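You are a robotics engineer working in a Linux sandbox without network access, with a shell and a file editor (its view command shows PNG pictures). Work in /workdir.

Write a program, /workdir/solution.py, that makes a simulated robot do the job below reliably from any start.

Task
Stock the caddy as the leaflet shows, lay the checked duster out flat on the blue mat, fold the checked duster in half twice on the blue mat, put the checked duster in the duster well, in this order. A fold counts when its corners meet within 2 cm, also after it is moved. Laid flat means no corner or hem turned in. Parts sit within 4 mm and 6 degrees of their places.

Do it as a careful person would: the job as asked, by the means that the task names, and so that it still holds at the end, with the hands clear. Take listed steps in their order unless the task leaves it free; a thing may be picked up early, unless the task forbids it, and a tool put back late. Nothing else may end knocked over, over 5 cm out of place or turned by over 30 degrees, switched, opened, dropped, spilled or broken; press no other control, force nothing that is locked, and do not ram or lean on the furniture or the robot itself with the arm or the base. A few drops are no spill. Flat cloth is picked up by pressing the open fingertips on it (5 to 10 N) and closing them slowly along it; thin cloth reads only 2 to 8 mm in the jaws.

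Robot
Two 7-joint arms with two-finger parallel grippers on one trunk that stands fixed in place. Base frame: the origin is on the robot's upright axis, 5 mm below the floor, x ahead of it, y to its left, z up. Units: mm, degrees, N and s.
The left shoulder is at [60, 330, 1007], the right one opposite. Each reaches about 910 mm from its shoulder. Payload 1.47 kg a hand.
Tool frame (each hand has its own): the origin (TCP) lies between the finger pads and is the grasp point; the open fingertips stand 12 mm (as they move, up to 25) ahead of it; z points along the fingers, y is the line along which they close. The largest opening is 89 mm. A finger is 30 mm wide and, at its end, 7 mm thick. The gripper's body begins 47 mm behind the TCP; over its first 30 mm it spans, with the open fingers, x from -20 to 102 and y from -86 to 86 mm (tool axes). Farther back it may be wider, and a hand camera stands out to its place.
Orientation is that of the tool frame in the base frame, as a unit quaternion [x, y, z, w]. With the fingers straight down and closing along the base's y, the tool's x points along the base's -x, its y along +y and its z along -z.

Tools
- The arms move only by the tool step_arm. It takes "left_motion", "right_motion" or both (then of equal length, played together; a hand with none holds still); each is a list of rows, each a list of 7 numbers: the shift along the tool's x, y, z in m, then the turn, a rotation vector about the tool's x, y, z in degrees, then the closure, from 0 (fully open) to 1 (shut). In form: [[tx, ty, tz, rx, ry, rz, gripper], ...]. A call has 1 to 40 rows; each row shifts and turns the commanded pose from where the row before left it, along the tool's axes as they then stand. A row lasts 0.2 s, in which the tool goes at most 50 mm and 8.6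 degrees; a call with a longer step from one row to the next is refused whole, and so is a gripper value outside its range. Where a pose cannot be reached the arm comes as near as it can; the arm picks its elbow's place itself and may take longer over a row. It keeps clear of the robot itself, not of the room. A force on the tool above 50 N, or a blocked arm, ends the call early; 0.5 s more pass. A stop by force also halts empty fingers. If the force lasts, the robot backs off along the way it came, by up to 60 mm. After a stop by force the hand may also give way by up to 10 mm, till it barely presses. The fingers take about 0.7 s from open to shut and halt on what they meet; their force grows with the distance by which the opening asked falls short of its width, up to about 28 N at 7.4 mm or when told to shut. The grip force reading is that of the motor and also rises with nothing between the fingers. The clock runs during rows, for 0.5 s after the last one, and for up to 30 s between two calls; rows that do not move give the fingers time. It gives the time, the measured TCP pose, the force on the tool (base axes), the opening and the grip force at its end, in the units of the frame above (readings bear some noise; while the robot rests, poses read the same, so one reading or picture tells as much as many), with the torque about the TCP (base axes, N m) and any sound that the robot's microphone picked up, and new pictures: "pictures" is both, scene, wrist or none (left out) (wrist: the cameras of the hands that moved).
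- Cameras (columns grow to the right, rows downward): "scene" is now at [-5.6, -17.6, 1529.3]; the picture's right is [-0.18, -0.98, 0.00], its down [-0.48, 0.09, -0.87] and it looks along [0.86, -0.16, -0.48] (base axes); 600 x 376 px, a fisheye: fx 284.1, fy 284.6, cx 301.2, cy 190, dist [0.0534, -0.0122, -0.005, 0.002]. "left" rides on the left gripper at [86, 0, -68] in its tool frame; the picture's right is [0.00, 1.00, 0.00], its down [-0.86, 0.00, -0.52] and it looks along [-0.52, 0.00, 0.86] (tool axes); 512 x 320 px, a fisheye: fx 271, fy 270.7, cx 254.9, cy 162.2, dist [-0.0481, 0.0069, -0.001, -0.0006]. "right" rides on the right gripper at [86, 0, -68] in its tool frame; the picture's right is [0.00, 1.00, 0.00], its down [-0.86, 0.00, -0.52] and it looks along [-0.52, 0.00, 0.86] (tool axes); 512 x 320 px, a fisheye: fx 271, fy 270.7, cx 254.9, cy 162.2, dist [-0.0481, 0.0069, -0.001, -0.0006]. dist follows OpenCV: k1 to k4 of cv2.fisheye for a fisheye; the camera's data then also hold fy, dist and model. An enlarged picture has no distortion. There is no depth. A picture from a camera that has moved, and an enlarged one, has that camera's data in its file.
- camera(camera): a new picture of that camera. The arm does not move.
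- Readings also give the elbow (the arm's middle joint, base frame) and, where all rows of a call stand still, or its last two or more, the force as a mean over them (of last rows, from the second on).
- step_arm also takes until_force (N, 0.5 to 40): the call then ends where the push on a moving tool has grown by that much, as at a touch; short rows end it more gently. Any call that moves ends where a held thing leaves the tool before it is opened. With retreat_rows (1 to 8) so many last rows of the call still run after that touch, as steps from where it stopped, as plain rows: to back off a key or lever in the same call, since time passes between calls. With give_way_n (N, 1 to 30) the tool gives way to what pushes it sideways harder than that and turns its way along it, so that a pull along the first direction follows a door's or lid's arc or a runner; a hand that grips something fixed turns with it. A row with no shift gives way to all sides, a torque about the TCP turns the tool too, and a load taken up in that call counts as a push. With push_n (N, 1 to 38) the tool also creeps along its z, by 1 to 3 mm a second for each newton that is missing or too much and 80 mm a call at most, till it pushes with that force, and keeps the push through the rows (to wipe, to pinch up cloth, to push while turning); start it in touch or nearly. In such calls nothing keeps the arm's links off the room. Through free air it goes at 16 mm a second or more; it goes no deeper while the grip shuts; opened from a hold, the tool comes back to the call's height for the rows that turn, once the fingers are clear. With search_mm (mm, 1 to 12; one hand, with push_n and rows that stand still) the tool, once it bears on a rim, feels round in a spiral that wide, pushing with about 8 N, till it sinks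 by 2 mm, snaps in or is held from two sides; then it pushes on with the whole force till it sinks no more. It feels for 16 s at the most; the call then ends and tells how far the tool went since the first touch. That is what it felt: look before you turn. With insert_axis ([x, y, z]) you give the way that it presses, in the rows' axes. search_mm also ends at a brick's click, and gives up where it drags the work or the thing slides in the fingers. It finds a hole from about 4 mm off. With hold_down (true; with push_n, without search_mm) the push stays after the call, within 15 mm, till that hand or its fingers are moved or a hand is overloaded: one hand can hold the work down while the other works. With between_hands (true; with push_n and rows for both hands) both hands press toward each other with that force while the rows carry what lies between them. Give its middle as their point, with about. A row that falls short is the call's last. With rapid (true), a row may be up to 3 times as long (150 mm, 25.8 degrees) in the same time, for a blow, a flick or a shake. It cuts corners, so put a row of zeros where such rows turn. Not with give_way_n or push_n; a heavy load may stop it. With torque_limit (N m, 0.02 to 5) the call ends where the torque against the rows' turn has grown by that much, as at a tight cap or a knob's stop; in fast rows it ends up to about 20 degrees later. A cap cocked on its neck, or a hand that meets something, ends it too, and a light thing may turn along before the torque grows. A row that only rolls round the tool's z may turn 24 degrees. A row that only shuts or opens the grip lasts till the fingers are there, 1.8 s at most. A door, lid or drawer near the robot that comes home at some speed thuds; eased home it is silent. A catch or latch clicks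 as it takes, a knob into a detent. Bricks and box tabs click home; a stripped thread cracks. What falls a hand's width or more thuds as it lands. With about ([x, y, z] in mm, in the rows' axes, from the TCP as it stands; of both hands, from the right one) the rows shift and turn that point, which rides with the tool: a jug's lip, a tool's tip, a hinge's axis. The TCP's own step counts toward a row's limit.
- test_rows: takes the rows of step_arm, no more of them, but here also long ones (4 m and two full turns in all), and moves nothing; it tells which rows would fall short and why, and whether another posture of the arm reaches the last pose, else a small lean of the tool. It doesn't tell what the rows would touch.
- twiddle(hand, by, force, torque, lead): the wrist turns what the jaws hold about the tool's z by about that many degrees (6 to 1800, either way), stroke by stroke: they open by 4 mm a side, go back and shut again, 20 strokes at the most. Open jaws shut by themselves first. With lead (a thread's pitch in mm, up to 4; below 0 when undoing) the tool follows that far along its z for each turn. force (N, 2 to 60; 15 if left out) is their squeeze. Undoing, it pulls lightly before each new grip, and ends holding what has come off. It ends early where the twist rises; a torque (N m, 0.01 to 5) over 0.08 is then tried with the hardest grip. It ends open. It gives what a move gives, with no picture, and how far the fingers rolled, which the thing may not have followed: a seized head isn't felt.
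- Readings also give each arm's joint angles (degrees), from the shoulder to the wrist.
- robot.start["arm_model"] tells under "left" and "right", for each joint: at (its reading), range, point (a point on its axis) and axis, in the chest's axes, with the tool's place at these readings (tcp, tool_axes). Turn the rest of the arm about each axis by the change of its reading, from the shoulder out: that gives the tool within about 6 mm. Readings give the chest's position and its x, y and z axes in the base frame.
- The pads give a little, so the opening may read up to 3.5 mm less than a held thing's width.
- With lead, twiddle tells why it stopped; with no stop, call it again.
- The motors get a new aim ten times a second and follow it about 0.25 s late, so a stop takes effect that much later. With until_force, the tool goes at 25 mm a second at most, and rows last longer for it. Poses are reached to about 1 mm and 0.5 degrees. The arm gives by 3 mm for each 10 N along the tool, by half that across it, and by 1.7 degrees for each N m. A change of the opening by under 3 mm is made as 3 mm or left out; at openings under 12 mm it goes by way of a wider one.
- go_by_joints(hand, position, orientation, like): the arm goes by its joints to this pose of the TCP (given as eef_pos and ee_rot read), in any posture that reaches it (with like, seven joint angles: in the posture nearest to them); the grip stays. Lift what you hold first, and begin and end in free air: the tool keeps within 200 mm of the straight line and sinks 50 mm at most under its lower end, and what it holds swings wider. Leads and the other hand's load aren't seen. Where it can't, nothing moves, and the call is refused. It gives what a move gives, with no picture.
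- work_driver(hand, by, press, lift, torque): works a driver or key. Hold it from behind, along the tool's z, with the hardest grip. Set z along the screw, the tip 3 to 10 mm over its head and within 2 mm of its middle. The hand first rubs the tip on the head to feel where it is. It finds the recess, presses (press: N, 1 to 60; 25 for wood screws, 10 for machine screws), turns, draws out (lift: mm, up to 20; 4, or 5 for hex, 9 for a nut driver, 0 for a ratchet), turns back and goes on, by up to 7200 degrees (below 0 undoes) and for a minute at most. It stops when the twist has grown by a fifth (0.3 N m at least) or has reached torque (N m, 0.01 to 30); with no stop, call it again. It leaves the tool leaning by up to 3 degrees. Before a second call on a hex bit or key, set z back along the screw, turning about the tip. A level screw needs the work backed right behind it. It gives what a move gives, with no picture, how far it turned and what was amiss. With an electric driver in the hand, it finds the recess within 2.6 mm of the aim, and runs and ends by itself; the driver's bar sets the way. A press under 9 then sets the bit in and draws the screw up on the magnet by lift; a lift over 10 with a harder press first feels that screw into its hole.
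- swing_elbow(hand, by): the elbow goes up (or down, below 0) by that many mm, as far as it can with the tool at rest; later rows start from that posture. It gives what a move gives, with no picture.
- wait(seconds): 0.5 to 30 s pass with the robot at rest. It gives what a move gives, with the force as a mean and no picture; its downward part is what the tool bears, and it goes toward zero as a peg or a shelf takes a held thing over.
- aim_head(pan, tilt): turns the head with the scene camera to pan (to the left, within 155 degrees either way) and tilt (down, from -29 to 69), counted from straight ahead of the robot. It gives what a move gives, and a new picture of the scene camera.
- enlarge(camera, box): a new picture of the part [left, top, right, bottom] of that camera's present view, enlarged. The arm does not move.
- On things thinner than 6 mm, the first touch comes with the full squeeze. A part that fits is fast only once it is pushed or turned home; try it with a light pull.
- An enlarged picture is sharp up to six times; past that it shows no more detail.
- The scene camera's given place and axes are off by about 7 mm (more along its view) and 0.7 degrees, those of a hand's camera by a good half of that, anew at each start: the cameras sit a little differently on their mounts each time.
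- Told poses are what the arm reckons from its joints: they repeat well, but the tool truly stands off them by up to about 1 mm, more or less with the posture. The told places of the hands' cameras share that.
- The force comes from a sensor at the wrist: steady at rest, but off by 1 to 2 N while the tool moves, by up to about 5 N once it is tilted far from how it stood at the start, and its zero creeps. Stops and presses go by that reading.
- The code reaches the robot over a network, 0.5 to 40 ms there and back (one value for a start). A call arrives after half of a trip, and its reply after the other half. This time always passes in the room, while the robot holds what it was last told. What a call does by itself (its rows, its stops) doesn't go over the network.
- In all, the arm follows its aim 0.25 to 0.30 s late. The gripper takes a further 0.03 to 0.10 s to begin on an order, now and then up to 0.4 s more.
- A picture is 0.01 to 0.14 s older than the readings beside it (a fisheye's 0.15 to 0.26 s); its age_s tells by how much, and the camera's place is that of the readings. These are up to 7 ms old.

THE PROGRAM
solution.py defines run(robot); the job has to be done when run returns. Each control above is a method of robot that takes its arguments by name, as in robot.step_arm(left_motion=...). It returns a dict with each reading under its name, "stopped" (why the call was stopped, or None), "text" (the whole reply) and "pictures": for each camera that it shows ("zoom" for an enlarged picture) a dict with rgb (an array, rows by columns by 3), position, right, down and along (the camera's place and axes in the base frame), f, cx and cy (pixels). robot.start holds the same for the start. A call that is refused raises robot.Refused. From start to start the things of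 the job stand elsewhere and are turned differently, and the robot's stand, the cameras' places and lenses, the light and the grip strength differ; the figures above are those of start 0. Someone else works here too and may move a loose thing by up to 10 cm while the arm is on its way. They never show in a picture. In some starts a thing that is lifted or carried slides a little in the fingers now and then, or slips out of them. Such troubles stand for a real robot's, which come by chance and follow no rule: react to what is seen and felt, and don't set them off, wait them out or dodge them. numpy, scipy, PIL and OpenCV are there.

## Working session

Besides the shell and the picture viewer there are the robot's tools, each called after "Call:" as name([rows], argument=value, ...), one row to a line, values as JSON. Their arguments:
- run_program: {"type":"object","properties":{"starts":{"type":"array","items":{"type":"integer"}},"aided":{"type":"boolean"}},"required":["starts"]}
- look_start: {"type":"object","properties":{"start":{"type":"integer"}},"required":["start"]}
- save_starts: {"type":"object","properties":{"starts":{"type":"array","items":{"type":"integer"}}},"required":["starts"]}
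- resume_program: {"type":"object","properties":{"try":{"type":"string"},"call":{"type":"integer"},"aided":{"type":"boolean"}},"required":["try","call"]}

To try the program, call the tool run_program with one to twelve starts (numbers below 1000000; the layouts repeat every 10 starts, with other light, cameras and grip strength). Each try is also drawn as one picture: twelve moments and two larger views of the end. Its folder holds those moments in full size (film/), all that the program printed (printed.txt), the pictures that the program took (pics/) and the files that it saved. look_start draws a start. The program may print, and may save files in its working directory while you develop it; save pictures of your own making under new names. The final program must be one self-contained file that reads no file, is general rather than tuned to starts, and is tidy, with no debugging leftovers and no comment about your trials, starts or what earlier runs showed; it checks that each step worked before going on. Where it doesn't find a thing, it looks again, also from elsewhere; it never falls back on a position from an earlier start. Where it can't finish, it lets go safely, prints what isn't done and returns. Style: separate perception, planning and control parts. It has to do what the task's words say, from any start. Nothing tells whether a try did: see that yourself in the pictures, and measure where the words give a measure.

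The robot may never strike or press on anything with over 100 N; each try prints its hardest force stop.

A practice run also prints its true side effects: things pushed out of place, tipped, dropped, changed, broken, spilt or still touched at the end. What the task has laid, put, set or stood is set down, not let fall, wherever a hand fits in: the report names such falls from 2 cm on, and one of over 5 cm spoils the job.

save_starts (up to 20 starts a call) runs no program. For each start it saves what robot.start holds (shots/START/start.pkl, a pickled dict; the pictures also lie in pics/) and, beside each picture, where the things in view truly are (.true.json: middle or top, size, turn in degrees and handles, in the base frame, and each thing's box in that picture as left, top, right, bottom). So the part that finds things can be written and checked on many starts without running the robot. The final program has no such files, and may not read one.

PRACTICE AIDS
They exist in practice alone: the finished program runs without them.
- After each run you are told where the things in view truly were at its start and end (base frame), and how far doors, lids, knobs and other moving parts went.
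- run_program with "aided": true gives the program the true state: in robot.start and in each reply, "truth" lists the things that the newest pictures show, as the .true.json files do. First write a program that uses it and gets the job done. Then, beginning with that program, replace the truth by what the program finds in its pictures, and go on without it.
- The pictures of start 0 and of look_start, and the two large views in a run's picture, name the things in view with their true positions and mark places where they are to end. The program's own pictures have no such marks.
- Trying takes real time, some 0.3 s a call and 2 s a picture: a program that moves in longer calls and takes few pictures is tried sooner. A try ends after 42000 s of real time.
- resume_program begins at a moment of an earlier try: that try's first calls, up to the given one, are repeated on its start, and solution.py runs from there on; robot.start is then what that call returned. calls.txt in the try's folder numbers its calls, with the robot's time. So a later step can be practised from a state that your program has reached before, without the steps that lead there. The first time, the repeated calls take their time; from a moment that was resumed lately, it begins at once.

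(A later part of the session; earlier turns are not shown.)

```bash
cd /workdir; mkdir -p src; cat > src/explib.py <<'EOF'
import numpy as np, pickle, time
from scipy.spatial.transform import Rotation as Rot, Slerp

def down(yaw=0.0):
    return Rot.from_euler('z', yaw, degrees=True) * Rot.from_quat([0, 1, 0, 0])

class Ctl:
    def __init__(s, robot):
        s.r = robot; s.last = robot.start
        s.cmd = {h: (np.array(robot.start[h+'_eef_pos'], float), Rot.from_quat(robot.start[h+'_ee_rot'])) for h in ('left','right')}
        s.g = {'left':0.0,'right':0.0}
    def rows(s, h, p, R, n):
        p0,R0 = s.cmd[h]
        sl = Slerp([0,1], Rot.concatenate([R0,R]))
        out=[]; pp,Rp=p0,R0
        for i in range(1,n+1):
            pi = p0+(p-p0)*i/n; Ri = sl(i/n)
            out.append([*(Rp.inv().apply(pi-pp)/1000), *(Rp.inv()*Ri).as_rotvec(degrees=True), s.g[h]])
            pp,Rp=pi,Ri
        return [[float(v) for v in r] for r in out]
    def move(s, h, p, R=None, step=40, **kw):
        p=np.array(p,float)
        s.cmd[h]=(np.array(s.last[h+'_eef_pos'], float), Rot.from_quat(s.last[h+'_ee_rot']))
        p0,R0=s.cmd[h]
        if R is None: R=R0
        n=int(max(1,np.ceil(np.linalg.norm(p-p0)/step),np.ceil(np.degrees((R0.inv()*R).magnitude())/8)))
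        rows=s.rows(h,p,R,n)
        for i in range(0,n,40):
            s.last=s.r.step_arm(**{h+'_motion':rows[i:i+40]},**kw)
        print(h,p,'->',s.last[h+'_eef_pos'],s.last['stopped'],s.last['time'],s.last[h+'_joint angles'])
        return s.last
EOF
cat src/explib.py > solution.py; cat >> solution.py <<'EOF'

def run(robot):
    c=Ctl(robot)
    c.move('left',[330,560,1080],down(0))
    r=c.move('right',[330,-560,1080],down(0))
    print(r['text']); print(r.keys())
    r=robot.aim_head(pan=0,tilt=45)
    print(r['text'])
    for box in ([300,90,420,200],[190,150,300,240],[150,190,250,250],[250,160,330,250],[320,150,440,240]):
        r=robot.enlarge(camera='scene',box=box)
        print(r['text'], {k:(v if k!='rgb' else v.shape) for k,v in r['pictures']['zoom'].items()})
EOF
```

```text
(no output)
```

Call:
run_program(starts=[0], aided=true)

```text
start 0: the program ran to its end; ended at 8 s after 8 calls; force stops 0; side effects: none; picture: runs/003_start0/film.png
truly, at the start (base frame, mm): chalk carton middle [568.0, 447.0, 799.0], turned -89.0 degrees; chalk carton middle [570.0, 359.0, 799.0], turned -89.0 degrees; chalk carton middle [572.0, 271.0, 799.0], turned -89.0 degrees; chalk carton middle [574.0, 183.0, 799.0], turned -89.0 degrees; board rubber middle [586.0, -2.0, 774.0], turned 9.0 degrees; chalk holder middle [730.0, 17.0, 808.0], turned -89.0 degrees; checked duster middle [722.0, -270.0, 763.0], its own corners [[716.0, -217.0, 746.0], [643.0, -245.0, 762.0], [757.0, -409.0, 746.0], [777.0, -230.0, 748.0]], 25% lying open; blue mat top [723.0, -257.0, 745.0], turned -89.0 degrees; duster well top [747.0, 172.0, 761.0], turned -89.0 degrees
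truly, at the end (base frame, mm): chalk carton middle [568.0, 447.0, 799.0], turned -89.0 degrees; chalk carton middle [570.0, 359.0, 799.0], turned -89.0 degrees; chalk carton middle [572.0, 271.0, 799.0], turned -89.0 degrees; chalk carton middle [574.0, 183.0, 799.0], turned -89.0 degrees; board rubber middle [586.0, -2.0, 774.0], turned 9.0 degrees; chalk holder middle [730.0, 17.0, 808.0], turned -89.0 degrees; checked duster middle [722.0, -270.0, 763.0], its own corners [[716.0, -217.0, 746.0], [643.0, -245.0, 762.0], [757.0, -409.0, 746.0], [777.0, -230.0, 748.0]], 25% lying open; blue mat top [723.0, -257.0, 745.0], turned -89.0 degrees; duster well top [747.0, 172.0, 761.0], turned -89.0 degrees
ght_opening', 'right_grip_force', 'right_joint angles', 'right_elbow', "right joints allow a turn about the tool's z of", 'chest position', 'chest axes', 'head pan, tilt', 'truth', 'pictures'])
time: 7.5
left_eef_pos: [330.4, 559.9, 1081.1]
left_ee_rot: [-0.001, 1.0, 0.0, -0.001]
left_ft_force: [0.0, 0.4, -0.3]
left_ft_torque: [-0.06, 0.0, 0.0]
left_opening: 88.9
left_grip_force: 0.1
left_joint angles: [57.5, -68.1, -48.7, 116.0, -49.1, 112.8, -169.5]
left_elbow: [-46.0, 569.1, 1149.1]
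right_eef_pos: [329.7, -559.5, 1079.8]
right_ee_rot: [0.0, 1.0, 0.0, 0.001]
right_ft_force: [0.1, -0.2, 0.4]
right_ft_torque: [0.03, 0.01, 0.0]
right_opening: 88.9
right_grip_force: 0.0
right_joint angles: [62.9, -74.0, -46.8, 115.6, -52.7, 118.2, -165.4]
right_elbow: [-30.0, -588.9, 1122.9]
chest position: [-0.2, 0.1, 1007.1]
chest axes: [[1.0, 0.0, 0.0], [0.0, 1.0, 0.0], [0.0, 0.0, 1.0]]
head pan, tilt: [0.1, 45.0]
4.58 times; it has an f, cx and cy of its own {'position': array([-1.4900e+01,  1.0000e-01,  1.5033e+03]), 'right': array([ 0.0013, -1.    ,  0.    ]), 'down': array([-0.7069, -0.0009, -0.7073]), 'along': array([ 0.7073,  0.0009, -0.7069]), 'f': 1300.1, 'cx': 5.6, 'cy': 525.4, 'age_s': 0.248, 'rgb': (600, 600, 3)}
5.17 times; it has an f, cx and cy of its own {'position': array([-1.4900e+01,  1.0000e-01,  1.5033e+03]), 'right': array([ 0.0013, -1.    ,  0.    ]), 'down': array([-0.7069, -0.0009, -0.7073]), 'along': array([ 0.7073,  0.0009, -0.7069]), 'f': 1467.8, 'cx': 605.7, 'cy': 272.2, 'age_s': 0.258, 'rgb': (600, 600, 3)}
5.21 times; it has an f, cx and cy of its own {'position': array([-1.4900e+01,  1.0000e-01,  1.5033e+03]), 'right': array([ 0.0013, -1.    ,  0.    ]), 'down': array([-0.7069, -0.001 , -0.7073]), 'along': array([ 0.7073,  0.0009, -0.7069]), 'f': 1479.1, 'cx': 868.8, 'cy': 127.7, 'age_s': 0.244, 'rgb': (600, 600, 3)}
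6.56 times; it has an f, cx and cy of its own {'position': array([-1.4900e+01,  1.0000e-01,  1.5033e+03]), 'right': array([ 0.0014, -1.    ,  0.    ]), 'down': array([-0.7069, -0.001 , -0.7073]), 'along': array([ 0.7073,  0.001 , -0.7069]), 'f': 1862.6, 'cx': 375.6, 'cy': 198.7, 'age_s': 0.254, 'rgb': (600, 600, 3)}
4.56 times; it has an f, cx and cy of its own {'position': array([-1.4900e+01,  2.0000e-01,  1.5033e+03]), 'right': array([ 0.0014, -1.    ,  0.    ]), 'down': array([-0.7069, -0.001 , -0.7073]), 'along': array([ 0.7073,  0.001 , -0.7069]), 'f': 1295.1, 'cx': -85.8, 'cy': 274.9, 'age_s': 0.231, 'rgb': (600, 600, 3)}
```

```bash
cd /workdir; ls -R runs/003_start0; cat runs/003_start0/calls.txt; head -30 runs/003_start0/printed.txt
```

```text
runs/003_start0:
calls.txt
film
film.png
pics
printed.txt
solution.py

runs/003_start0/film:
00_0s.png
01_0s.png
02_6s.png
03_6s.png
04_6s.png
05_6s.png
06_8s.png
07_8s.png
08_8s.png
09_8s.png
10_8s.png
11_8s.png

runs/003_start0/pics:
000_left.json
000_left.png
000_right.json
000_right.png
000_scene.json
000_scene.png
004_scene.json
004_scene.png
005_zoom.json
005_zoom.png
006_zoom.json
006_zoom.png
007_zoom.json
007_zoom.png
008_zoom.json
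008_zoom.png
009_zoom.json
009_zoom.png
1 3.1 s step_arm
2 6.3 s step_arm
3 7.5 s aim_head
4 7.5 s enlarge
5 7.5 s enlarge
6 7.5 s enlarge
7 7.5 s enlarge
8 7.6 s enlarge
left [ 330.  560. 1080.] -> [330.4, 560.4, 1080.7] None 3.1 [57.5, -68.1, -48.8, 115.9, -49.1, 112.9, -169.5]
right [ 330. -560. 1080.] -> [329.7, -559.5, 1079.8] None 6.3 [62.9, -73.9, -46.8, 115.6, -52.7, 118.3, -165.4]
time: 6.3
left_eef_pos: [330.4, 559.9, 1081.1]
left_ee_rot: [-0.001, 1.0, 0.0, -0.001]
left_ft_force: [0.0, 0.4, -0.2]
left_ft_torque: [-0.07, -0.01, 0.0]
left_opening: 88.9
left_grip_force: 0.0
left_joint angles: [57.5, -68.1, -48.7, 116.0, -49.1, 112.8, -169.5]
left_elbow: [-46.0, 569.1, 1149.1]
right_eef_pos: [329.7, -559.5, 1079.8]
right_ee_rot: [0.0, 1.0, 0.0, 0.001]
right_ft_force: [0.2, 0.0, 0.3]
right_ft_torque: [-0.01, 0.03, 0.0]
right_opening: 88.9
right_grip_force: 0.2
right_joint angles: [62.9, -73.9, -46.8, 115.6, -52.7, 118.3, -165.4]
right_elbow: [-30.0, -588.9, 1122.9]
right joints allow a turn about the tool's z of: [360.0, -30.0]
chest position: [-0.2, 0.1, 1007.1]
chest axes: [[1.0, 0.0, 0.0], [0.0, 1.0, 0.0], [0.0, 0.0, 1.0]]
head pan, tilt: [-10.4, 29.0]
dict_keys(['stopped', 'text', 'time', 'left_eef_pos', 'left_ee_rot', 'left_ft_force', 'left_ft_torque', 'left_opening', 'left_grip_force', 'left_joint angles', 'left_elbow', 'right_eef_pos', 'right_ee_rot', 'right_ft_force', 'right_ft_torque', 'right_opening', 'right_grip_force', 'right_joint angles', 'right_elbow', "right joints allow a turn about the tool's z of", 'chest position', 'chest axes', 'head pan, tilt', 'truth', 'pictures'])
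time: 7.5
left_eef_pos: [330.4, 559.9, 1081.1]
left_ee_rot: [-0.001, 1.0, 0.0, -0.001]
left_ft_force: [0.0, 0.4, -0.3]
left_ft_torque: [-0.06, 0.0, 0.0]
left_opening: 88.9
```

View /workdir/runs/003_start0/film.png

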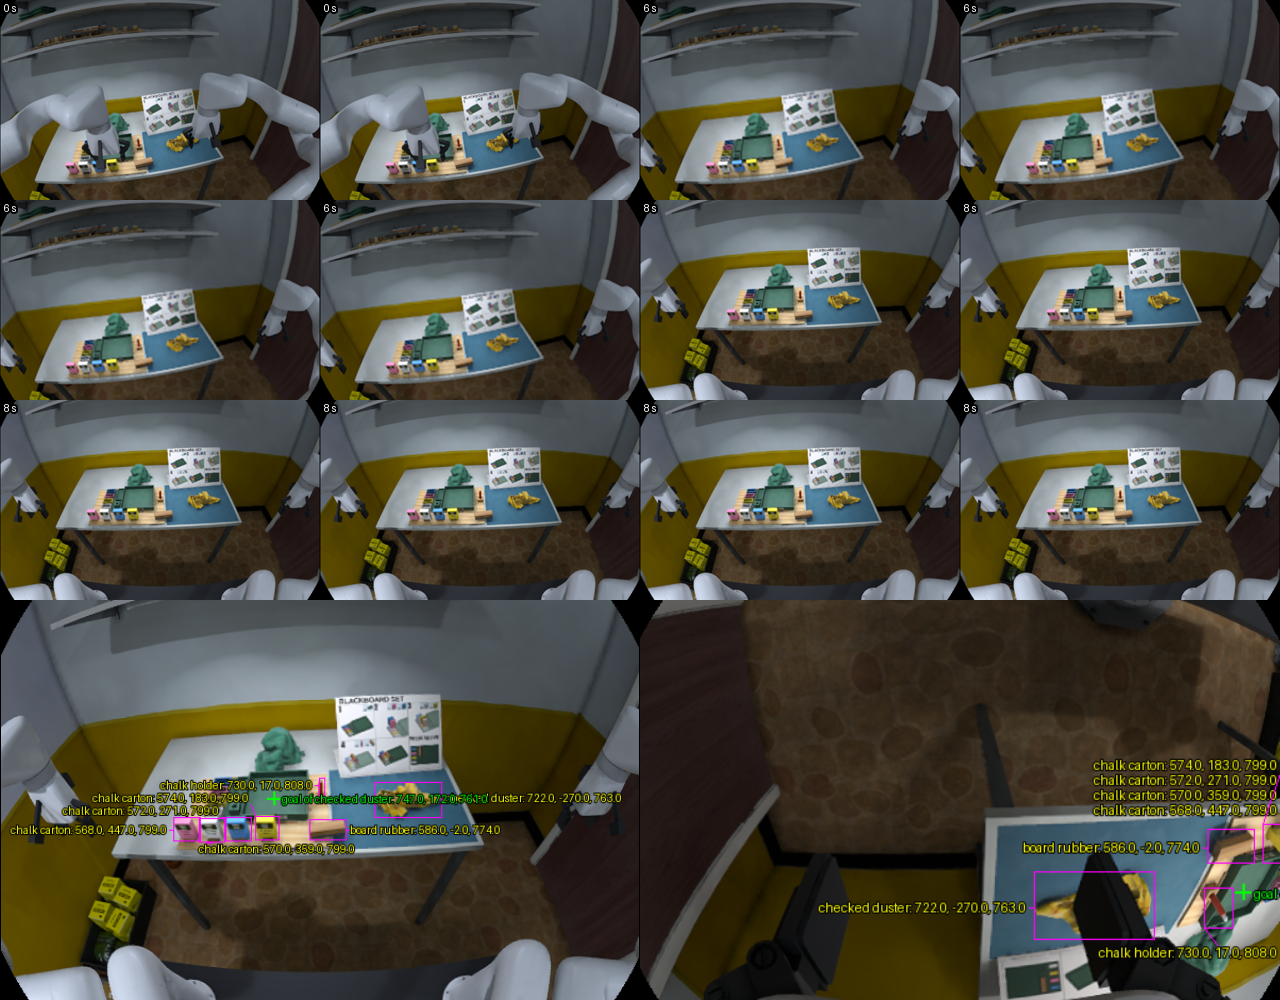

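```bash
cd /workdir; cat > mont.py <<'EOF'
import sys, numpy as np
from PIL import Image, ImageDraw
def mont(files,out,cols=3,scale=1.0,label=True):
    ims=[Image.open(f).convert('RGB') if isinstance(f,str) else Image.fromarray(f) for f in files]
    ims=[i.resize((int(i.width*scale),int(i.height*scale)),Image.LANCZOS) for i in ims]
    w=max(i.width for i in ims);h=max(i.height for i in ims)
    cols=min(cols,len(ims))
    M=Image.new('RGB',(w*cols,h*((len(ims)+cols-1)//cols)))
    for k,i in enumerate(ims):
        if label and isinstance(files[k],str): ImageDraw.Draw(i).text((2,2),files[k].split('/')[-1][:-4],fill=(255,0,255))
        M.paste(i,(w*(k%cols),h*(k//cols)))
    M.save(out)
if __name__=='__main__':
    mont(sys.argv[4:],sys.argv[1],int(sys.argv[2]),float(sys.argv[3]))
EOF
python3 mont.py tmp/a.png 3 1 runs/003_start0/pics/00[4-9]*.png
```

```text
(no output)
```

View /workdir/tmp/a.png

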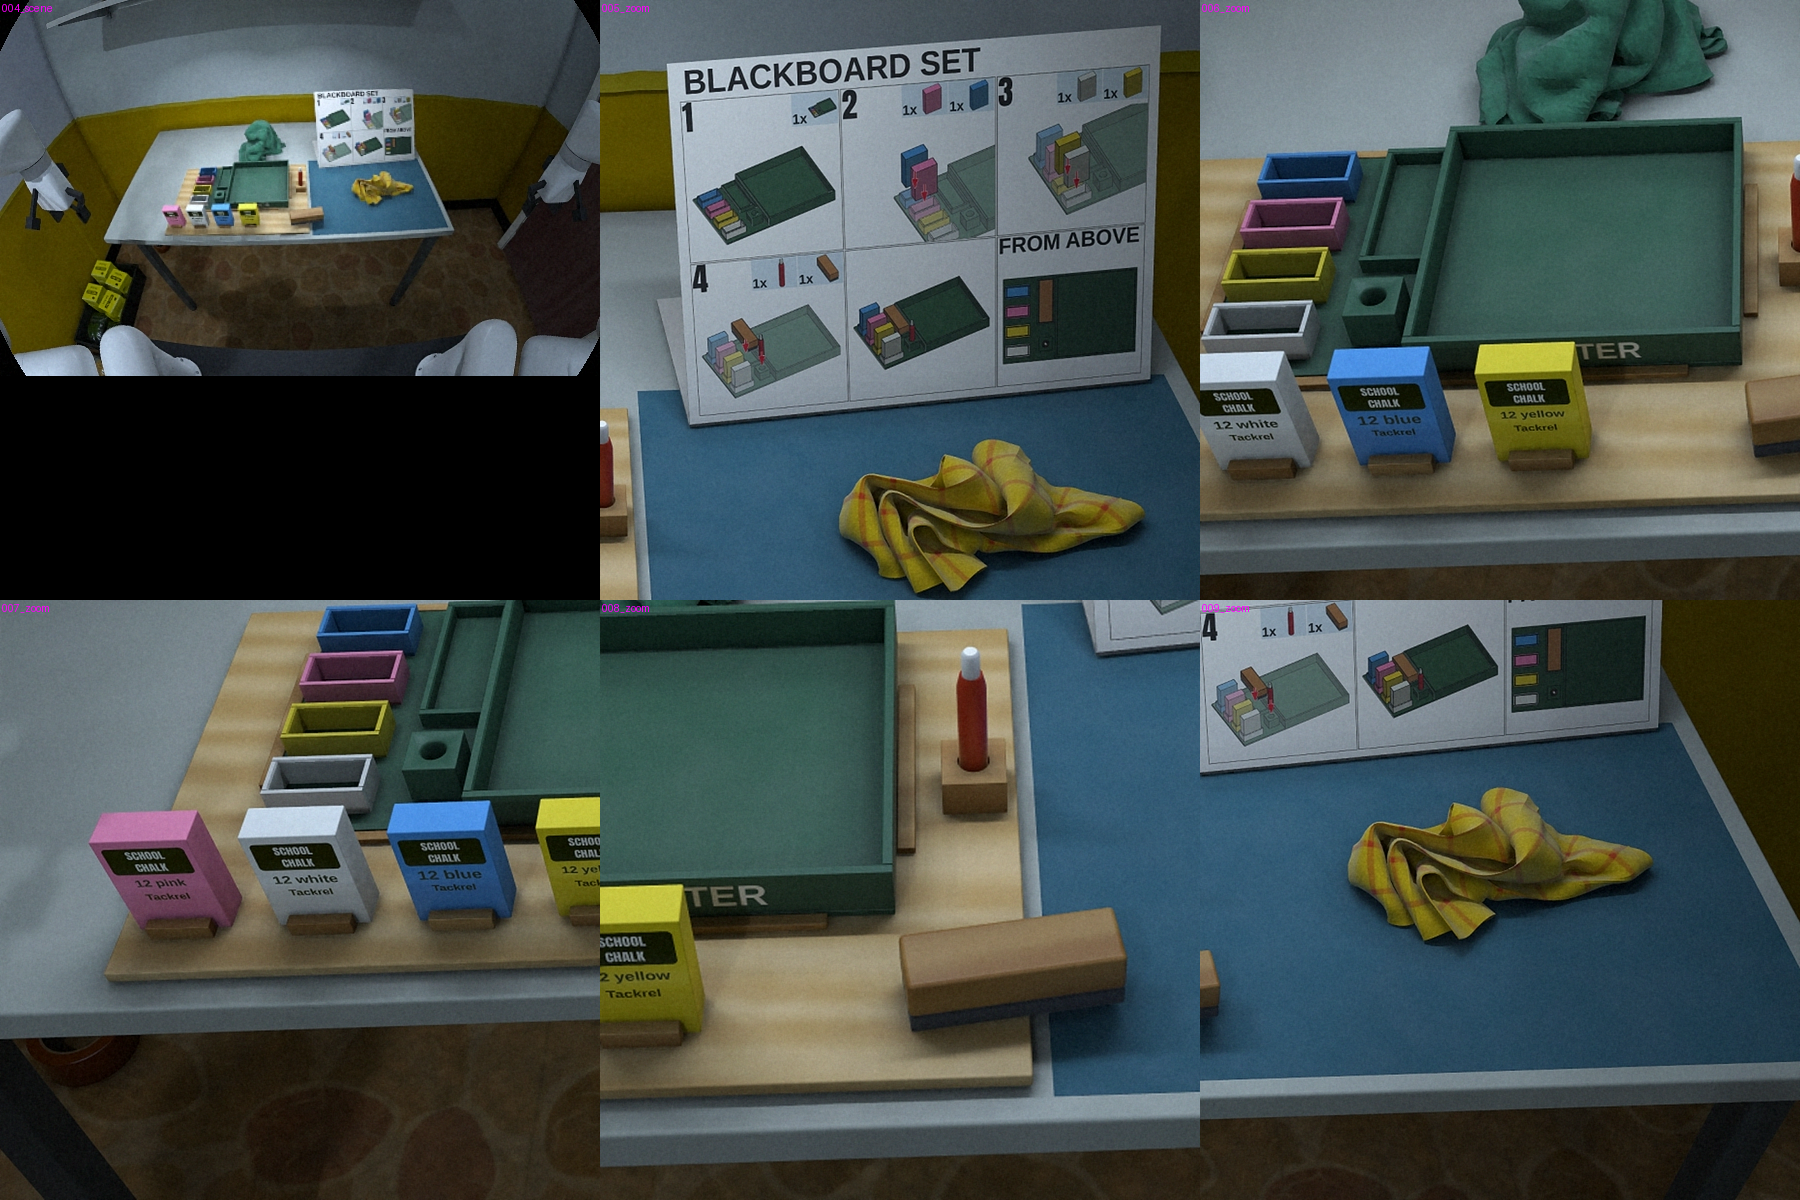

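```bash
cd /workdir; cat > src/explib.py <<'EOF'
import numpy as np, pickle, time, cv2
from scipy.spatial.transform import Rotation as Rot, Slerp

def orient(o):
    """o = (yaw, tx, ty): tool x heading, lean of fingers toward +x, +y in degrees."""
    return Rot.from_rotvec([o[2], -o[1], 0], degrees=True) * Rot.from_euler('z', o[0], degrees=True) * Rot.from_quat([1, 0, 0, 0])

def project(pic, P):
    d = np.asarray(P, float) - pic['position']
    x, y, z = d @ pic['right'], d @ pic['down'], d @ pic['along']
    if pic.get('model') == 'fisheye':
        r = np.hypot(x, y) + 1e-9; t = np.arctan2(r, z); k = pic['dist']
        td = t * (1 + k[0]*t**2 + k[1]*t**4 + k[2]*t**6 + k[3]*t**8)
        return np.stack([pic['cx'] + pic['f']*td*x/r, pic['cy'] + pic['fy']*td*y/r], -1)
    return np.stack([pic['cx'] + pic['f']*x/z, pic['cy'] + pic['f']*y/z], -1)

class Ctl:
    def __init__(s, robot):
        s.r = robot; s.last = robot.start
        s.p = {h: np.array(robot.start[h+'_eef_pos'], float) for h in ('left','right')}
        s.o = {}
        for h in s.p:
            R=Rot.from_quat(robot.start[h+'_ee_rot']); z=R.apply([0,0,1])
            a=np.degrees(np.arccos(-z[2])); n=np.hypot(z[0],z[1])+1e-9
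            tx,ty=a*z[0]/n,a*z[1]/n
            x=(Rot.from_rotvec([ty,-tx,0],degrees=True).inv()*R).apply([1,0,0])
            yaw=np.degrees(np.arctan2(x[1],x[0]))
            j=robot.start[h+'_joint angles'][6]
            guess = (j-30) if h=='left' else -(j-30)
            yaw += 360*np.round((guess-yaw)/360)
            s.o[h]=np.array([yaw,tx,ty])
        s.g = {h: (1.0 if robot.start[h+'_grip_force']>5 else 1-robot.start[h+'_opening']/89) for h in s.p}
        s.g = {h: float(np.clip(v,0,1)) for h,v in s.g.items()}
    def rows(s, h, p, o, n):
        p0,o0 = s.p[h], s.o[h]
        out=[]; pp,Rp=p0,orient(o0)
        for i in range(1,n+1):
            pi = p0+(p-p0)*i/n; Ri = orient(o0+(o-o0)*i/n)
            out.append([*(Rp.inv().apply(pi-pp)/1000), *(Rp.inv()*Ri).as_rotvec(degrees=True), s.g[h]])
            pp,Rp=pi,Ri
        s.p[h],s.o[h]=p,o
        return [[float(v) for v in r] for r in out]
    def move(s, step=40, turn=7.5, quiet=False, **kw):
        tg={}
        for h in ('left','right'):
            if h in kw:
                p,o=kw.pop(h)
                tg[h]=(s.p[h] if p is None else np.array(p,float), s.o[h] if o is None else np.array(o,float))
        n=int(max(max(1,np.ceil(np.linalg.norm(p-s.p[h])/step),np.ceil((abs(o[0]-s.o[h][0])+np.linalg.norm((o-s.o[h])[1:]))/turn)) for h,(p,o) in tg.items()))
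        rows={h:s.rows(h,p,o,n) for h,(p,o) in tg.items()}
        for i in range(0,n,40):
            s.last=s.r.step_arm(**{h+'_motion':v[i:i+40] for h,v in rows.items()},**kw)
            if s.last['stopped']: break
        for h in tg:
            if not quiet: s.say(h)
            if s.last['stopped']: s.p[h]=np.array(s.last[h+'_eef_pos'])
        return s.last
    def say(s,h):
        L=s.last
        print(L['time'],h,s.p[h].round(1),s.o[h].round(),'->',L[h+'_eef_pos'],'dR %.1f'%np.degrees((orient(s.o[h]).inv()*Rot.from_quat(L[h+'_ee_rot'])).magnitude()),'F',L[h+'_ft_force'],'op',L[h+'_opening'],L[h+'_grip_force'],'j',np.round(L[h+'_joint angles']),L['stopped'])
    def grip(s,h,opening,n=1,**kw):
        g=float(np.clip(1-opening/89,0,1))
        s.last=s.r.step_arm(**{h+'_motion':[[0,0,0,0,0,0,float(s.g[h]+(g-s.g[h])*(i+1)/n)] for i in range(n)]},**kw)
        s.g[h]=g; s.say(h)
        return s.last
    def zoom(s,cam,pic,P,half):
        u=project(pic,P)
        H,W=pic['rgb'].shape[:2]
        return s.r.enlarge(camera=cam,box=[int(max(0,u[0]-half)),int(max(0,u[1]-half)),int(min(W,u[0]+half)),int(min(H,u[1]+half))])
def thing(r,name):
    return [t for t in r['truth'] if t['name']==name]
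EOF
cat src/explib.py > solution.py; cat >> solution.py <<'EOF'

def run(robot):
    c=Ctl(robot)
    print(c.o)
    c.move(left=([330,560,1080],[0,0,0]),right=([330,-560,1080],[0,0,0]))
    r=robot.aim_head(pan=8,tilt=48)
    print(r['truth'])
    pic=r['pictures']['scene']
    T=r['truth']
    if isinstance(T,dict): T=T['things']
    r['truth']=T
    w=np.array(thing(r,'duster well')[0]['top']); m=np.array(thing(r,'blue mat')[0]['top'])
    c.zoom('scene',pic,m+[230,30,150],55)
    c.zoom('scene',pic,w+[-60,100,20],90)
    c.zoom('scene',pic,thing(r,'checked duster')[0]['centre'],45)
    for p,o in (([-80,130,230],[0,20,0]),([-120,130,230],[-70,20,0]),([-120,130,230],[70,20,0])):
        c.move(left=(w+p,o),pictures='wrist')
        robot.enlarge(camera='left',box=[96,0,416,320])
    c.move(right=(m+[-60,0,250],[0,25,0]),pictures='wrist')
    robot.enlarge(camera='right',box=[96,0,416,320])
EOF
```

```text
(no output)
```

Call:
run_program(starts=[0,4,8,9], aided=true)

```text
start 0: the program crashed; ended at 0 s after 0 calls; force stops 0; side effects: none; picture: runs/004_start0/film.png
truly, at the start (base frame, mm): chalk carton middle [568.0, 447.0, 799.0], turned -89.0 degrees; chalk carton middle [570.0, 359.0, 799.0], turned -89.0 degrees; chalk carton middle [572.0, 271.0, 799.0], turned -89.0 degrees; chalk carton middle [574.0, 183.0, 799.0], turned -89.0 degrees; board rubber middle [586.0, -2.0, 774.0], turned 9.0 degrees; chalk holder middle [730.0, 17.0, 808.0], turned -89.0 degrees; checked duster middle [722.0, -270.0, 763.0], its own corners [[716.0, -217.0, 746.0], [643.0, -245.0, 762.0], [757.0, -409.0, 746.0], [777.0, -230.0, 748.0]], 25% lying open; blue mat top [723.0, -257.0, 745.0], turned -89.0 degrees; duster well top [747.0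, 172.0, 761.0], turned -89.0 degrees
truly, at the end (base frame, mm): chalk carton middle [568.0, 447.0, 799.0], turned -89.0 degrees; chalk carton middle [570.0, 359.0, 799.0], turned -89.0 degrees; chalk carton middle [572.0, 271.0, 799.0], turned -89.0 degrees; chalk carton middle [574.0, 183.0, 799.0], turned -89.0 degrees; board rubber middle [586.0, -2.0, 774.0], turned 9.0 degrees; chalk holder middle [730.0, 17.0, 808.0], turned -89.0 degrees; checked duster middle [722.0, -270.0, 763.0], its own corners [[716.0, -217.0, 746.0], [643.0, -245.0, 762.0], [757.0, -409.0, 746.0], [777.0, -230.0, 748.0]], 25% lying open; blue mat top [723.0, -257.0, 745.0], turned -89.0 degrees; duster well top [747.0, 172.0, 761.0], turned -89.0 degrees
solution.py:24: RuntimeWarning: invalid value encountered in arccos
  a=np.degrees(np.arccos(-z[2])); n=np.hypot(z[0],z[1])+1e-9
Traceback (most recent call last):
  File "solution.py", line 74, in run
    c=Ctl(robot)
  File "solution.py", line 26, in __init__
    x=(Rot.from_rotvec([ty,-tx,0],degrees=True).inv()*R).apply([1,0,0])
       ~~~~~~~~~~~~~~~~~~~~~~~~~~~~~~~~~~~~~~~~~~~~~~^~
  File "scipy/spatial/transform/_rotation.pyx", line 2692, in scipy.spatial.transform._rotation.Rotation.__mul__
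  File "scipy/spatial/transform/_rotation.pyx", line 870, in scipy.spatial.transform._rotation.Rotation.__init__
ValueError: Found zero norm quaternions in `quat`.

start 4: the program ran to its end; ended at 21 s after 13 calls; force stops 0; side effects: none; picture: runs/004_start4/film.png
truly, at the start (base frame, mm): chalk carton middle [520.0, 564.0, 801.0], turned 79.0 degrees; chalk carton middle [561.0, 451.0, 801.0], turned -90.0 degrees; chalk carton middle [553.0, 174.0, 801.0], turned 165.0 degrees; chalk carton middle [562.0, 275.0, 801.0], turned -90.0 degrees; board rubber middle [626.0, 75.0, 776.0], turned 177.0 degrees; chalk holder middle [716.0, 105.0, 810.0], turned -90.0 degrees; checked duster middle [763.0, -196.0, 764.0], its own corners [[747.0, -144.0, 748.0], [671.0, -176.0, 763.0], [808.0, -312.0, 748.0], [799.0, -149.0, 753.0]], 29% lying open; blue mat top [705.0, -169.0, 747.0], turned -90.0 degrees; duster well top [735.0, 260.0, 763.0], turned -90.0 degrees
truly, at the end (base frame, mm): chalk carton middle [520.0, 564.0, 801.0], turned 79.0 degrees; chalk carton middle [561.0, 451.0, 801.0], turned -90.0 degrees; chalk carton middle [553.0, 174.0, 801.0], turned 165.0 degrees; chalk carton middle [562.0, 275.0, 801.0], turned -90.0 degrees; board rubber middle [626.0, 75.0, 776.0], turned 177.0 degrees; chalk holder middle [716.0, 105.0, 810.0], turned -90.0 degrees; checked duster middle [763.0, -196.0, 764.0], its own corners [[747.0, -144.0, 748.0], [671.0, -176.0, 763.0], [808.0, -312.0, 748.0], [799.0, -149.0, 753.0]], 29% lying open; blue mat top [705.0, -169.0, 747.0], turned -90.0 degrees; duster well top [735.0, 260.0, 763.0], turned -90.0 degrees; caddy kit board middle [687.0, 331.0, 765.0], turned -90.0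 degrees; blackboard caddy middle [735.0, 331.0, 776.0], turned -90.0 degrees; blackboard set leaflet middle [1027.0, -139.0, 880.0], turned -80.0 degrees; school t-shirt middle [976.0, 278.0, 783.0], its own corners (two of the hem, then the upper outer ends) [[896.0, 282.0, 749.0], [971.0, 300.0, 749.0], [993.0, 179.0, 748.0], [915.0, 350.0, 750.0]], the middle of its top edge [1068.0, 225.0, 749.0], 17% lying open
{'left': array([-1.80000000e+02, -1.14591464e-01,  0.00000000e+00]), 'right': array([180.11459152,   0.        ,   0.        ])}
5.6 left [ 330.  560. 1080.] [0. 0. 0.] -> [330.0, 560.9, 1080.5] dR 0.4 F [0.3, 0.0, -0.2] op 88.9 0.2 j [  7. -31. -36. 121. -17.  86. -23.] None
5.6 right [ 330. -560. 1080.] [0. 0. 0.] -> [329.2, -560.8, 1080.4] dR 0.3 F [0.2, 0.0, 0.2] op 88.9 0.3 j [  5. -30. -34. 121. -16.  85. -24.] None
[{'name': 'chalk carton', 'centre': [520.0, 564.0, 801.0], 'size': [58.0, 24.0, 85.0], 'yaw': 79.0, 'tilt': 0, 'foot_top_z': [758.0, 843.0]}, {'name': 'chalk carton', 'centre': [561.0, 451.0, 801.0], 'size': [58.0, 24.0, 85.0], 'yaw': -90.0, 'tilt': 0, 'foot_top_z': [758.0, 843.0]}, {'name': 'chalk carton', 'centre': [553.0, 174.0, 801.0], 'size': [58.0, 24.0, 85.0], 'yaw': 165.0, 'tilt': 0, 'foot_top_z': [758.0, 843.0]}, {'name': 'chalk carton', 'centre': [562.0, 275.0, 801.0], 'size': [58.0, 24.0, 85.0], 'yaw': -90.0, 'tilt': 0, 'foot_top_z': [758.0, 843.0]}, {'name': 'board rubber', 'centre': [626.0, 75.0, 776.0], 'size': [36.0, 110.0, 36.0], 'yaw': 177.0, 'tilt': 11, 'foot_top_z': [747.0, 804.0]}, {'name': 'chalk holder', 'centre': [716.0, 105.0, 810.0], 'size': [16.0, 16.0, 104.0], 'yaw': -90.0, 'tilt': 0, 'foot_top_z': [758.0, 862.0]}, {'name': 'checked duster', 'centre': [763.0, -196.0, 764.0], 'corners': [[765.0, -95.0, 757.0], [671.0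, -176.0, 763.0], [776.0, -339.0, 753.0], [853.0, -241.0, 763.0]], 'top_z': 803.0, 'own_corners': [[747.0, -144.0, 748.0], [671.0, -176.0, 763.0], [808.0, -312.0, 748.0], [799.0, -149.0, 753.0]], 'lies_open': 0.29}, {'name': 'blue mat', 'top': [705.0, -169.0, 747.0], 'size': [480.0, 380.0], 'yaw': -90.0}, {'name': 'duster well', 'top': [735.0, 260.0, 763.0], 'size': [210.0, 210.0], 'yaw': -90.0}]
9.5 left [655. 390. 993.] [ 0. 20.  0.] -> [654.7, 389.3, 992.6] dR 0.3 F [0.1, 0.2, -0.4] op 88.9 0.0 j [ 20.  11. -28. 107.  11.  44. -13.] None
12.1 left [615. 390. 993.] [-70.  20.   0.] -> [614.7, 390.3, 993.8] dR 0.2 F [0.3, 0.2, -0.1] op 88.9 0.0 j [ 15.   3. -22. 116.   5.  41. -80.] None
16.5 left [615. 390. 993.] [70. 20.  0.] -> [614.7, 390.7, 994.0] dR 0.4 F [-0.1, 0.2, -0.3] op 88.9 0.0 j [ 17.   3. -24. 116.   6.  42.  59.] None
20.6 right [ 645. -169.  997.] [ 0. 25.  0.] -> [644.6, -169.8, 998.0] dR 0.3 F [-0.1, 0.0, 0.3] op 88.9 0.0 j [ 22.   9.  -5. 109. -10.  38.  24.] None

start 8: the program ran to its end; ended at 22 s after 13 calls; force stops 0; side effects: none; picture: runs/004_start8/film.png
truly, at the start (base frame, mm): chalk carton middle [549.0, 411.0, 797.0], turned -90.0 degrees; chalk carton middle [549.0, 323.0, 797.0], turned -90.0 degrees; chalk carton middle [548.0, 235.0, 797.0], turned -90.0 degrees; chalk carton middle [617.0, -106.0, 756.0], turned -18.0 degrees; board rubber middle [535.0, 66.0, 773.0], turned -162.0 degrees; chalk holder middle [699.0, -24.0, 807.0], turned -90.0 degrees; checked duster middle [716.0, -341.0, 760.0], its own corners [[682.0, -305.0, 744.0], [632.0, -352.0, 758.0], [804.0, -436.0, 744.0], [738.0, -284.0, 747.0]], 26% lying open; blue mat top [684.0, -298.0, 744.0], turned -90.0 degrees;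 duster well top [720.0, 131.0, 760.0], turned -90.0 degrees; caddy kit board middle [673.0, 202.0, 761.0], turned -90.0 degrees
truly, at the end (base frame, mm): chalk carton middle [549.0, 411.0, 797.0], turned -90.0 degrees; chalk carton middle [549.0, 323.0, 797.0], turned -90.0 degrees; chalk carton middle [548.0, 235.0, 797.0], turned -90.0 degrees; chalk carton middle [617.0, -106.0, 756.0], turned -18.0 degrees; board rubber middle [535.0, 66.0, 773.0], turned -162.0 degrees; chalk holder middle [699.0, -24.0, 807.0], turned -90.0 degrees; checked duster middle [716.0, -341.0, 760.0], its own corners [[682.0, -305.0, 744.0], [632.0, -352.0, 758.0], [804.0, -436.0, 744.0], [738.0, -284.0, 747.0]], 26% lying open; blue mat top [684.0, -298.0, 744.0], turned -90.0 degrees; duster well top [720.0, 131.0, 760.0], turned -90.0 degrees; caddy kit board middle [673.0, 202.0, 761.0], turned -90.0 degrees; blackboard caddy middle [721.0, 202.0, 772.0], turned -90.0 degrees; blackboard set leaflet middle [1002.0, -198.0, 876.0], turned -83.0 degrees; school t-shirt middle [961.0, 145.0, 779.0], its own corners (two of the hem, then the upper outer ends) [[881.0, 150.0, 745.0], [957.0, 168.0, 745.0], [977.0, 47.0, 745.0], [901.0, 219.0, 746.0]], the middle of its top edge [1053.0, 92.0, 745.0], 17% lying open
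{'left': array([-180.,    0.,    0.]), 'right': array([179.88540848,   0.        ,   0.        ])}
5.4 left [ 330.  560. 1080.] [0. 0. 0.] -> [330.1, 559.8, 1079.6] dR 0.1 F [-0.4, 0.0, 0.5] op 88.8 0.0 j [-14. -26. -20. 122.  -9.  83. -32.] None
5.4 right [ 330. -560. 1080.] [0. 0. 0.] -> [330.1, -560.6, 1079.3] dR 0.3 F [-0.3, 0.0, 0.2] op 88.8 0.0 j [ 18. -36. -42. 120. -23.  88. -17.] None
[{'name': 'chalk carton', 'centre': [549.0, 411.0, 797.0], 'size': [58.0, 24.0, 85.0], 'yaw': -90.0, 'tilt': 0, 'foot_top_z': [755.0, 840.0]}, {'name': 'chalk carton', 'centre': [549.0, 323.0, 797.0], 'size': [58.0, 24.0, 85.0], 'yaw': -90.0, 'tilt': 0, 'foot_top_z': [755.0, 840.0]}, {'name': 'chalk carton', 'centre': [548.0, 235.0, 797.0], 'size': [58.0, 24.0, 85.0], 'yaw': -90.0, 'tilt': 0, 'foot_top_z': [755.0, 840.0]}, {'name': 'chalk carton', 'centre': [617.0, -106.0, 756.0], 'size': [58.0, 24.0, 85.0], 'yaw': -18.0, 'tilt': 90, 'foot_top_z': [744.0, 768.0]}, {'name': 'board rubber', 'centre': [535.0, 66.0, 773.0], 'size': [36.0, 110.0, 36.0], 'yaw': -162.0, 'tilt': 0, 'foot_top_z': [755.0, 791.0]}, {'name': 'chalk holder', 'centre': [699.0, -24.0, 807.0], 'size': [16.0, 16.0, 104.0], 'yaw': -90.0, 'tilt': 0, 'foot_top_z': [755.0, 859.0]}, {'name': 'checked duster', 'centre': [716.0, -341.0, 760.0], 'corners': [[679.0, -251.0, 753.0], [632.0, -352.0, 758.0], [788.0, -466.0, 757.0], [809.0, -352.0, 771.0]], 'top_z': 796.0, 'own_corners': [[682.0, -305.0, 744.0], [632.0, -352.0, 758.0], [804.0, -436.0, 744.0], [738.0, -284.0, 747.0]], 'lies_open': 0.26}, {'name': 'blue mat', 'top': [684.0, -298.0, 744.0], 'size': [480.0, 380.0], 'yaw': -90.0}, {'name': 'duster well', 'top': [720.0, 131.0, 760.0], 'size': [210.0, 210.0], 'yaw': -90.0}]
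10.3 left [640. 261. 990.] [ 0. 20.  0.] -> [640.0, 261.8, 989.6] dR 0.2 F [0.2, -0.2, 0.3] op 88.8 0.1 j [  3.   8.   4. 111.  -4.  42.  10.] None
13.7 left [600. 261. 990.] [-70.  20.   0.] -> [600.6, 261.4, 989.4] dR 0.1 F [0.2, 0.0, 0.1] op 88.8 0.1 j [  1.   0.   7. 120.  -4.  40. -59.] None
18.0 left [600. 261. 990.] [70. 20.  0.] -> [600.5, 260.3, 989.5] dR 0.3 F [-0.1, 0.0, 0.0] op 88.8 0.0 j [  2.   0.   6. 120.  -5.  40.  81.] None
21.7 right [ 624. -298.  994.] [ 0. 25.  0.] -> [624.2, -299.3, 994.5] dR 0.3 F [-0.3, -0.2, -0.2] op 88.8 0.2 j [ 36.   2. -33. 120.  -2.  33.   5.] None

start 9: the program ran to its end; ended at 20 s after 13 calls; force stops 0; side effects: none; picture: runs/004_start9/film.png
truly, at the start (base frame, mm): chalk carton middle [485.0, 726.0, 747.0], turned 35.0 degrees; chalk carton middle [528.0, 544.0, 789.0], turned -86.0 degrees; chalk carton middle [535.0, 456.0, 789.0], turned -86.0 degrees; chalk carton middle [541.0, 368.0, 789.0], turned -86.0 degrees; board rubber middle [581.0, 165.0, 762.0], turned 116.0 degrees; chalk holder middle [707.0, 210.0, 798.0], turned -86.0 degrees; checked duster middle [790.0, -103.0, 752.0], its own corners [[773.0, -45.0, 736.0], [697.0, -81.0, 742.0], [850.0, -187.0, 736.0], [838.0, -42.0, 736.0]], 30% lying open; blue mat top [714.0, -64.0, 735.0], turned -86.0 degrees; duster well top [715.0, 366.0, 751.0], turned -86.0 degrees; caddy kit board middle [662.0, 434.0, 753.0], turned -86.0 degrees
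truly, at the end (base frame, mm): chalk carton middle [485.0, 726.0, 747.0], turned 35.0 degrees; chalk carton middle [528.0, 544.0, 789.0], turned -86.0 degrees; chalk carton middle [535.0, 456.0, 789.0], turned -86.0 degrees; chalk carton middle [541.0, 368.0, 789.0], turned -86.0 degrees; board rubber middle [581.0, 165.0, 762.0], turned 116.0 degrees; chalk holder middle [707.0, 210.0, 798.0], turned -86.0 degrees; checked duster middle [790.0, -103.0, 752.0], its own corners [[773.0, -45.0, 736.0], [697.0, -81.0, 742.0], [850.0, -187.0, 736.0], [838.0, -42.0, 736.0]], 30% lying open; blue mat top [714.0, -64.0, 735.0], turned -86.0 degrees; duster well top [715.0, 366.0, 751.0], turned -86.0 degrees; caddy kit board middle [662.0, 434.0, 753.0], turned -86.0 degrees; blackboard caddy middle [710.0, 437.0, 764.0], turned -86.0 degrees; blackboard set leaflet middle [1040.0, 0.0, 868.0], turned -83.0 degrees; school t-shirt middle [954.0, 400.0, 771.0], its own corners (two of the hem, then the upper outer ends) [[873.0, 399.0, 737.0], [948.0, 423.0, 737.0], [978.0, 304.0, 736.0], [888.0, 469.0, 738.0]], the middle of its top edge [1050.0, 355.0, 737.0], 17% lying open
{'left': array([-180.,    0.,    0.]), 'right': array([179.88540848,   0.        ,   0.        ])}
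5.4 left [ 330.  560. 1080.] [0. 0. 0.] -> [330.4, 560.4, 1080.5] dR 0.3 F [0.1, 0.0, 0.2] op 88.8 0.0 j [ -0. -29. -30. 121. -14.  85. -26.] None
5.4 right [ 330. -560. 1080.] [0. 0. 0.] -> [329.6, -560.0, 1081.0] dR 0.4 F [0.4, 0.6, -0.1] op 88.8 0.0 j [ -7. -27. -26. 121. -12.  84. -29.] None
[{'name': 'chalk carton', 'centre': [485.0, 726.0, 747.0], 'size': [58.0, 24.0, 85.0], 'yaw': 35.0, 'tilt': 90, 'foot_top_z': [735.0, 759.0]}, {'name': 'chalk carton', 'centre': [528.0, 544.0, 789.0], 'size': [58.0, 24.0, 85.0], 'yaw': -86.0, 'tilt': 0, 'foot_top_z': [746.0, 831.0]}, {'name': 'chalk carton', 'centre': [535.0, 456.0, 789.0], 'size': [58.0, 24.0, 85.0], 'yaw': -86.0, 'tilt': 0, 'foot_top_z': [746.0, 831.0]}, {'name': 'chalk carton', 'centre': [541.0, 368.0, 789.0], 'size': [58.0, 24.0, 85.0], 'yaw': -86.0, 'tilt': 0, 'foot_top_z': [746.0, 831.0]}, {'name': 'board rubber', 'centre': [581.0, 165.0, 762.0], 'size': [36.0, 110.0, 36.0], 'yaw': 116.0, 'tilt': 15, 'foot_top_z': [735.0, 789.0]}, {'name': 'chalk holder', 'centre': [707.0, 210.0, 798.0], 'size': [16.0, 16.0, 104.0], 'yaw': -86.0, 'tilt': 0, 'foot_top_z': [746.0, 850.0]}, {'name': 'checked duster', 'centre': [790.0, -103.0, 752.0], 'corners': [[772.0, -4.0, 745.0], [697.0, -81.0, 742.0], [846.0, -237.0, 749.0], [893.0, -139.0, 749.0]], 'top_z': 796.0, 'own_corners': [[773.0, -45.0, 736.0], [697.0, -81.0, 742.0], [850.0, -187.0, 736.0], [838.0, -42.0, 736.0]], 'lies_open': 0.3}, {'name': 'blue mat', 'top': [714.0, -64.0, 735.0], 'size': [480.0, 380.0], 'yaw': -86.0}, {'name': 'duster well', 'top': [715.0, 366.0, 751.0], 'size': [210.0, 210.0], 'yaw': -86.0}]
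8.9 left [635. 496. 981.] [ 0. 20.  0.] -> [635.4, 496.4, 981.5] dR 0.1 F [-0.1, 0.0, -0.5] op 88.8 0.0 j [  8.  13. -28. 107.  17.  44. -29.] None
11.4 left [595. 496. 981.] [-70.  20.   0.] -> [595.1, 496.0, 982.1] dR 0.1 F [0.7, -0.1, -0.4] op 88.8 0.1 j [  3.   4. -22. 116.  12.  42. -97.] None
15.8 left [595. 496. 981.] [70. 20.  0.] -> [595.3, 495.2, 981.5] dR 0.2 F [-0.2, -0.4, 0.0] op 88.8 0.1 j [  7.   5. -27. 116.  13.  42.  43.] None
19.7 right [654. -64. 985.] [ 0. 25.  0.] -> [654.9, -64.1, 984.9] dR 0.2 F [-0.3, -0.2, 0.0] op 88.8 0.1 j [ 18.  20.  10.  97. -21.  43.  40.] None
```

```bash
cd /workdir; sed -i 's/np.arccos(-z\[2\])/np.arccos(min(1,-z[2]))/' src/explib.py; ls runs/004_start4/pics/*.png | xargs -n1 basename | tr '\n' ' '; python3 mont.py tmp/a.png 3 1 runs/004_start[489]/pics/00[456]_zoom.png
```

```text
000_left.png 000_right.png 000_scene.png 003_scene.png 004_zoom.png 005_zoom.png 006_zoom.png 007_left.png 008_zoom.png 009_left.png 011_zoom.png 012_left.png 013_zoom.png 014_right.png 016_zoom.png 
```

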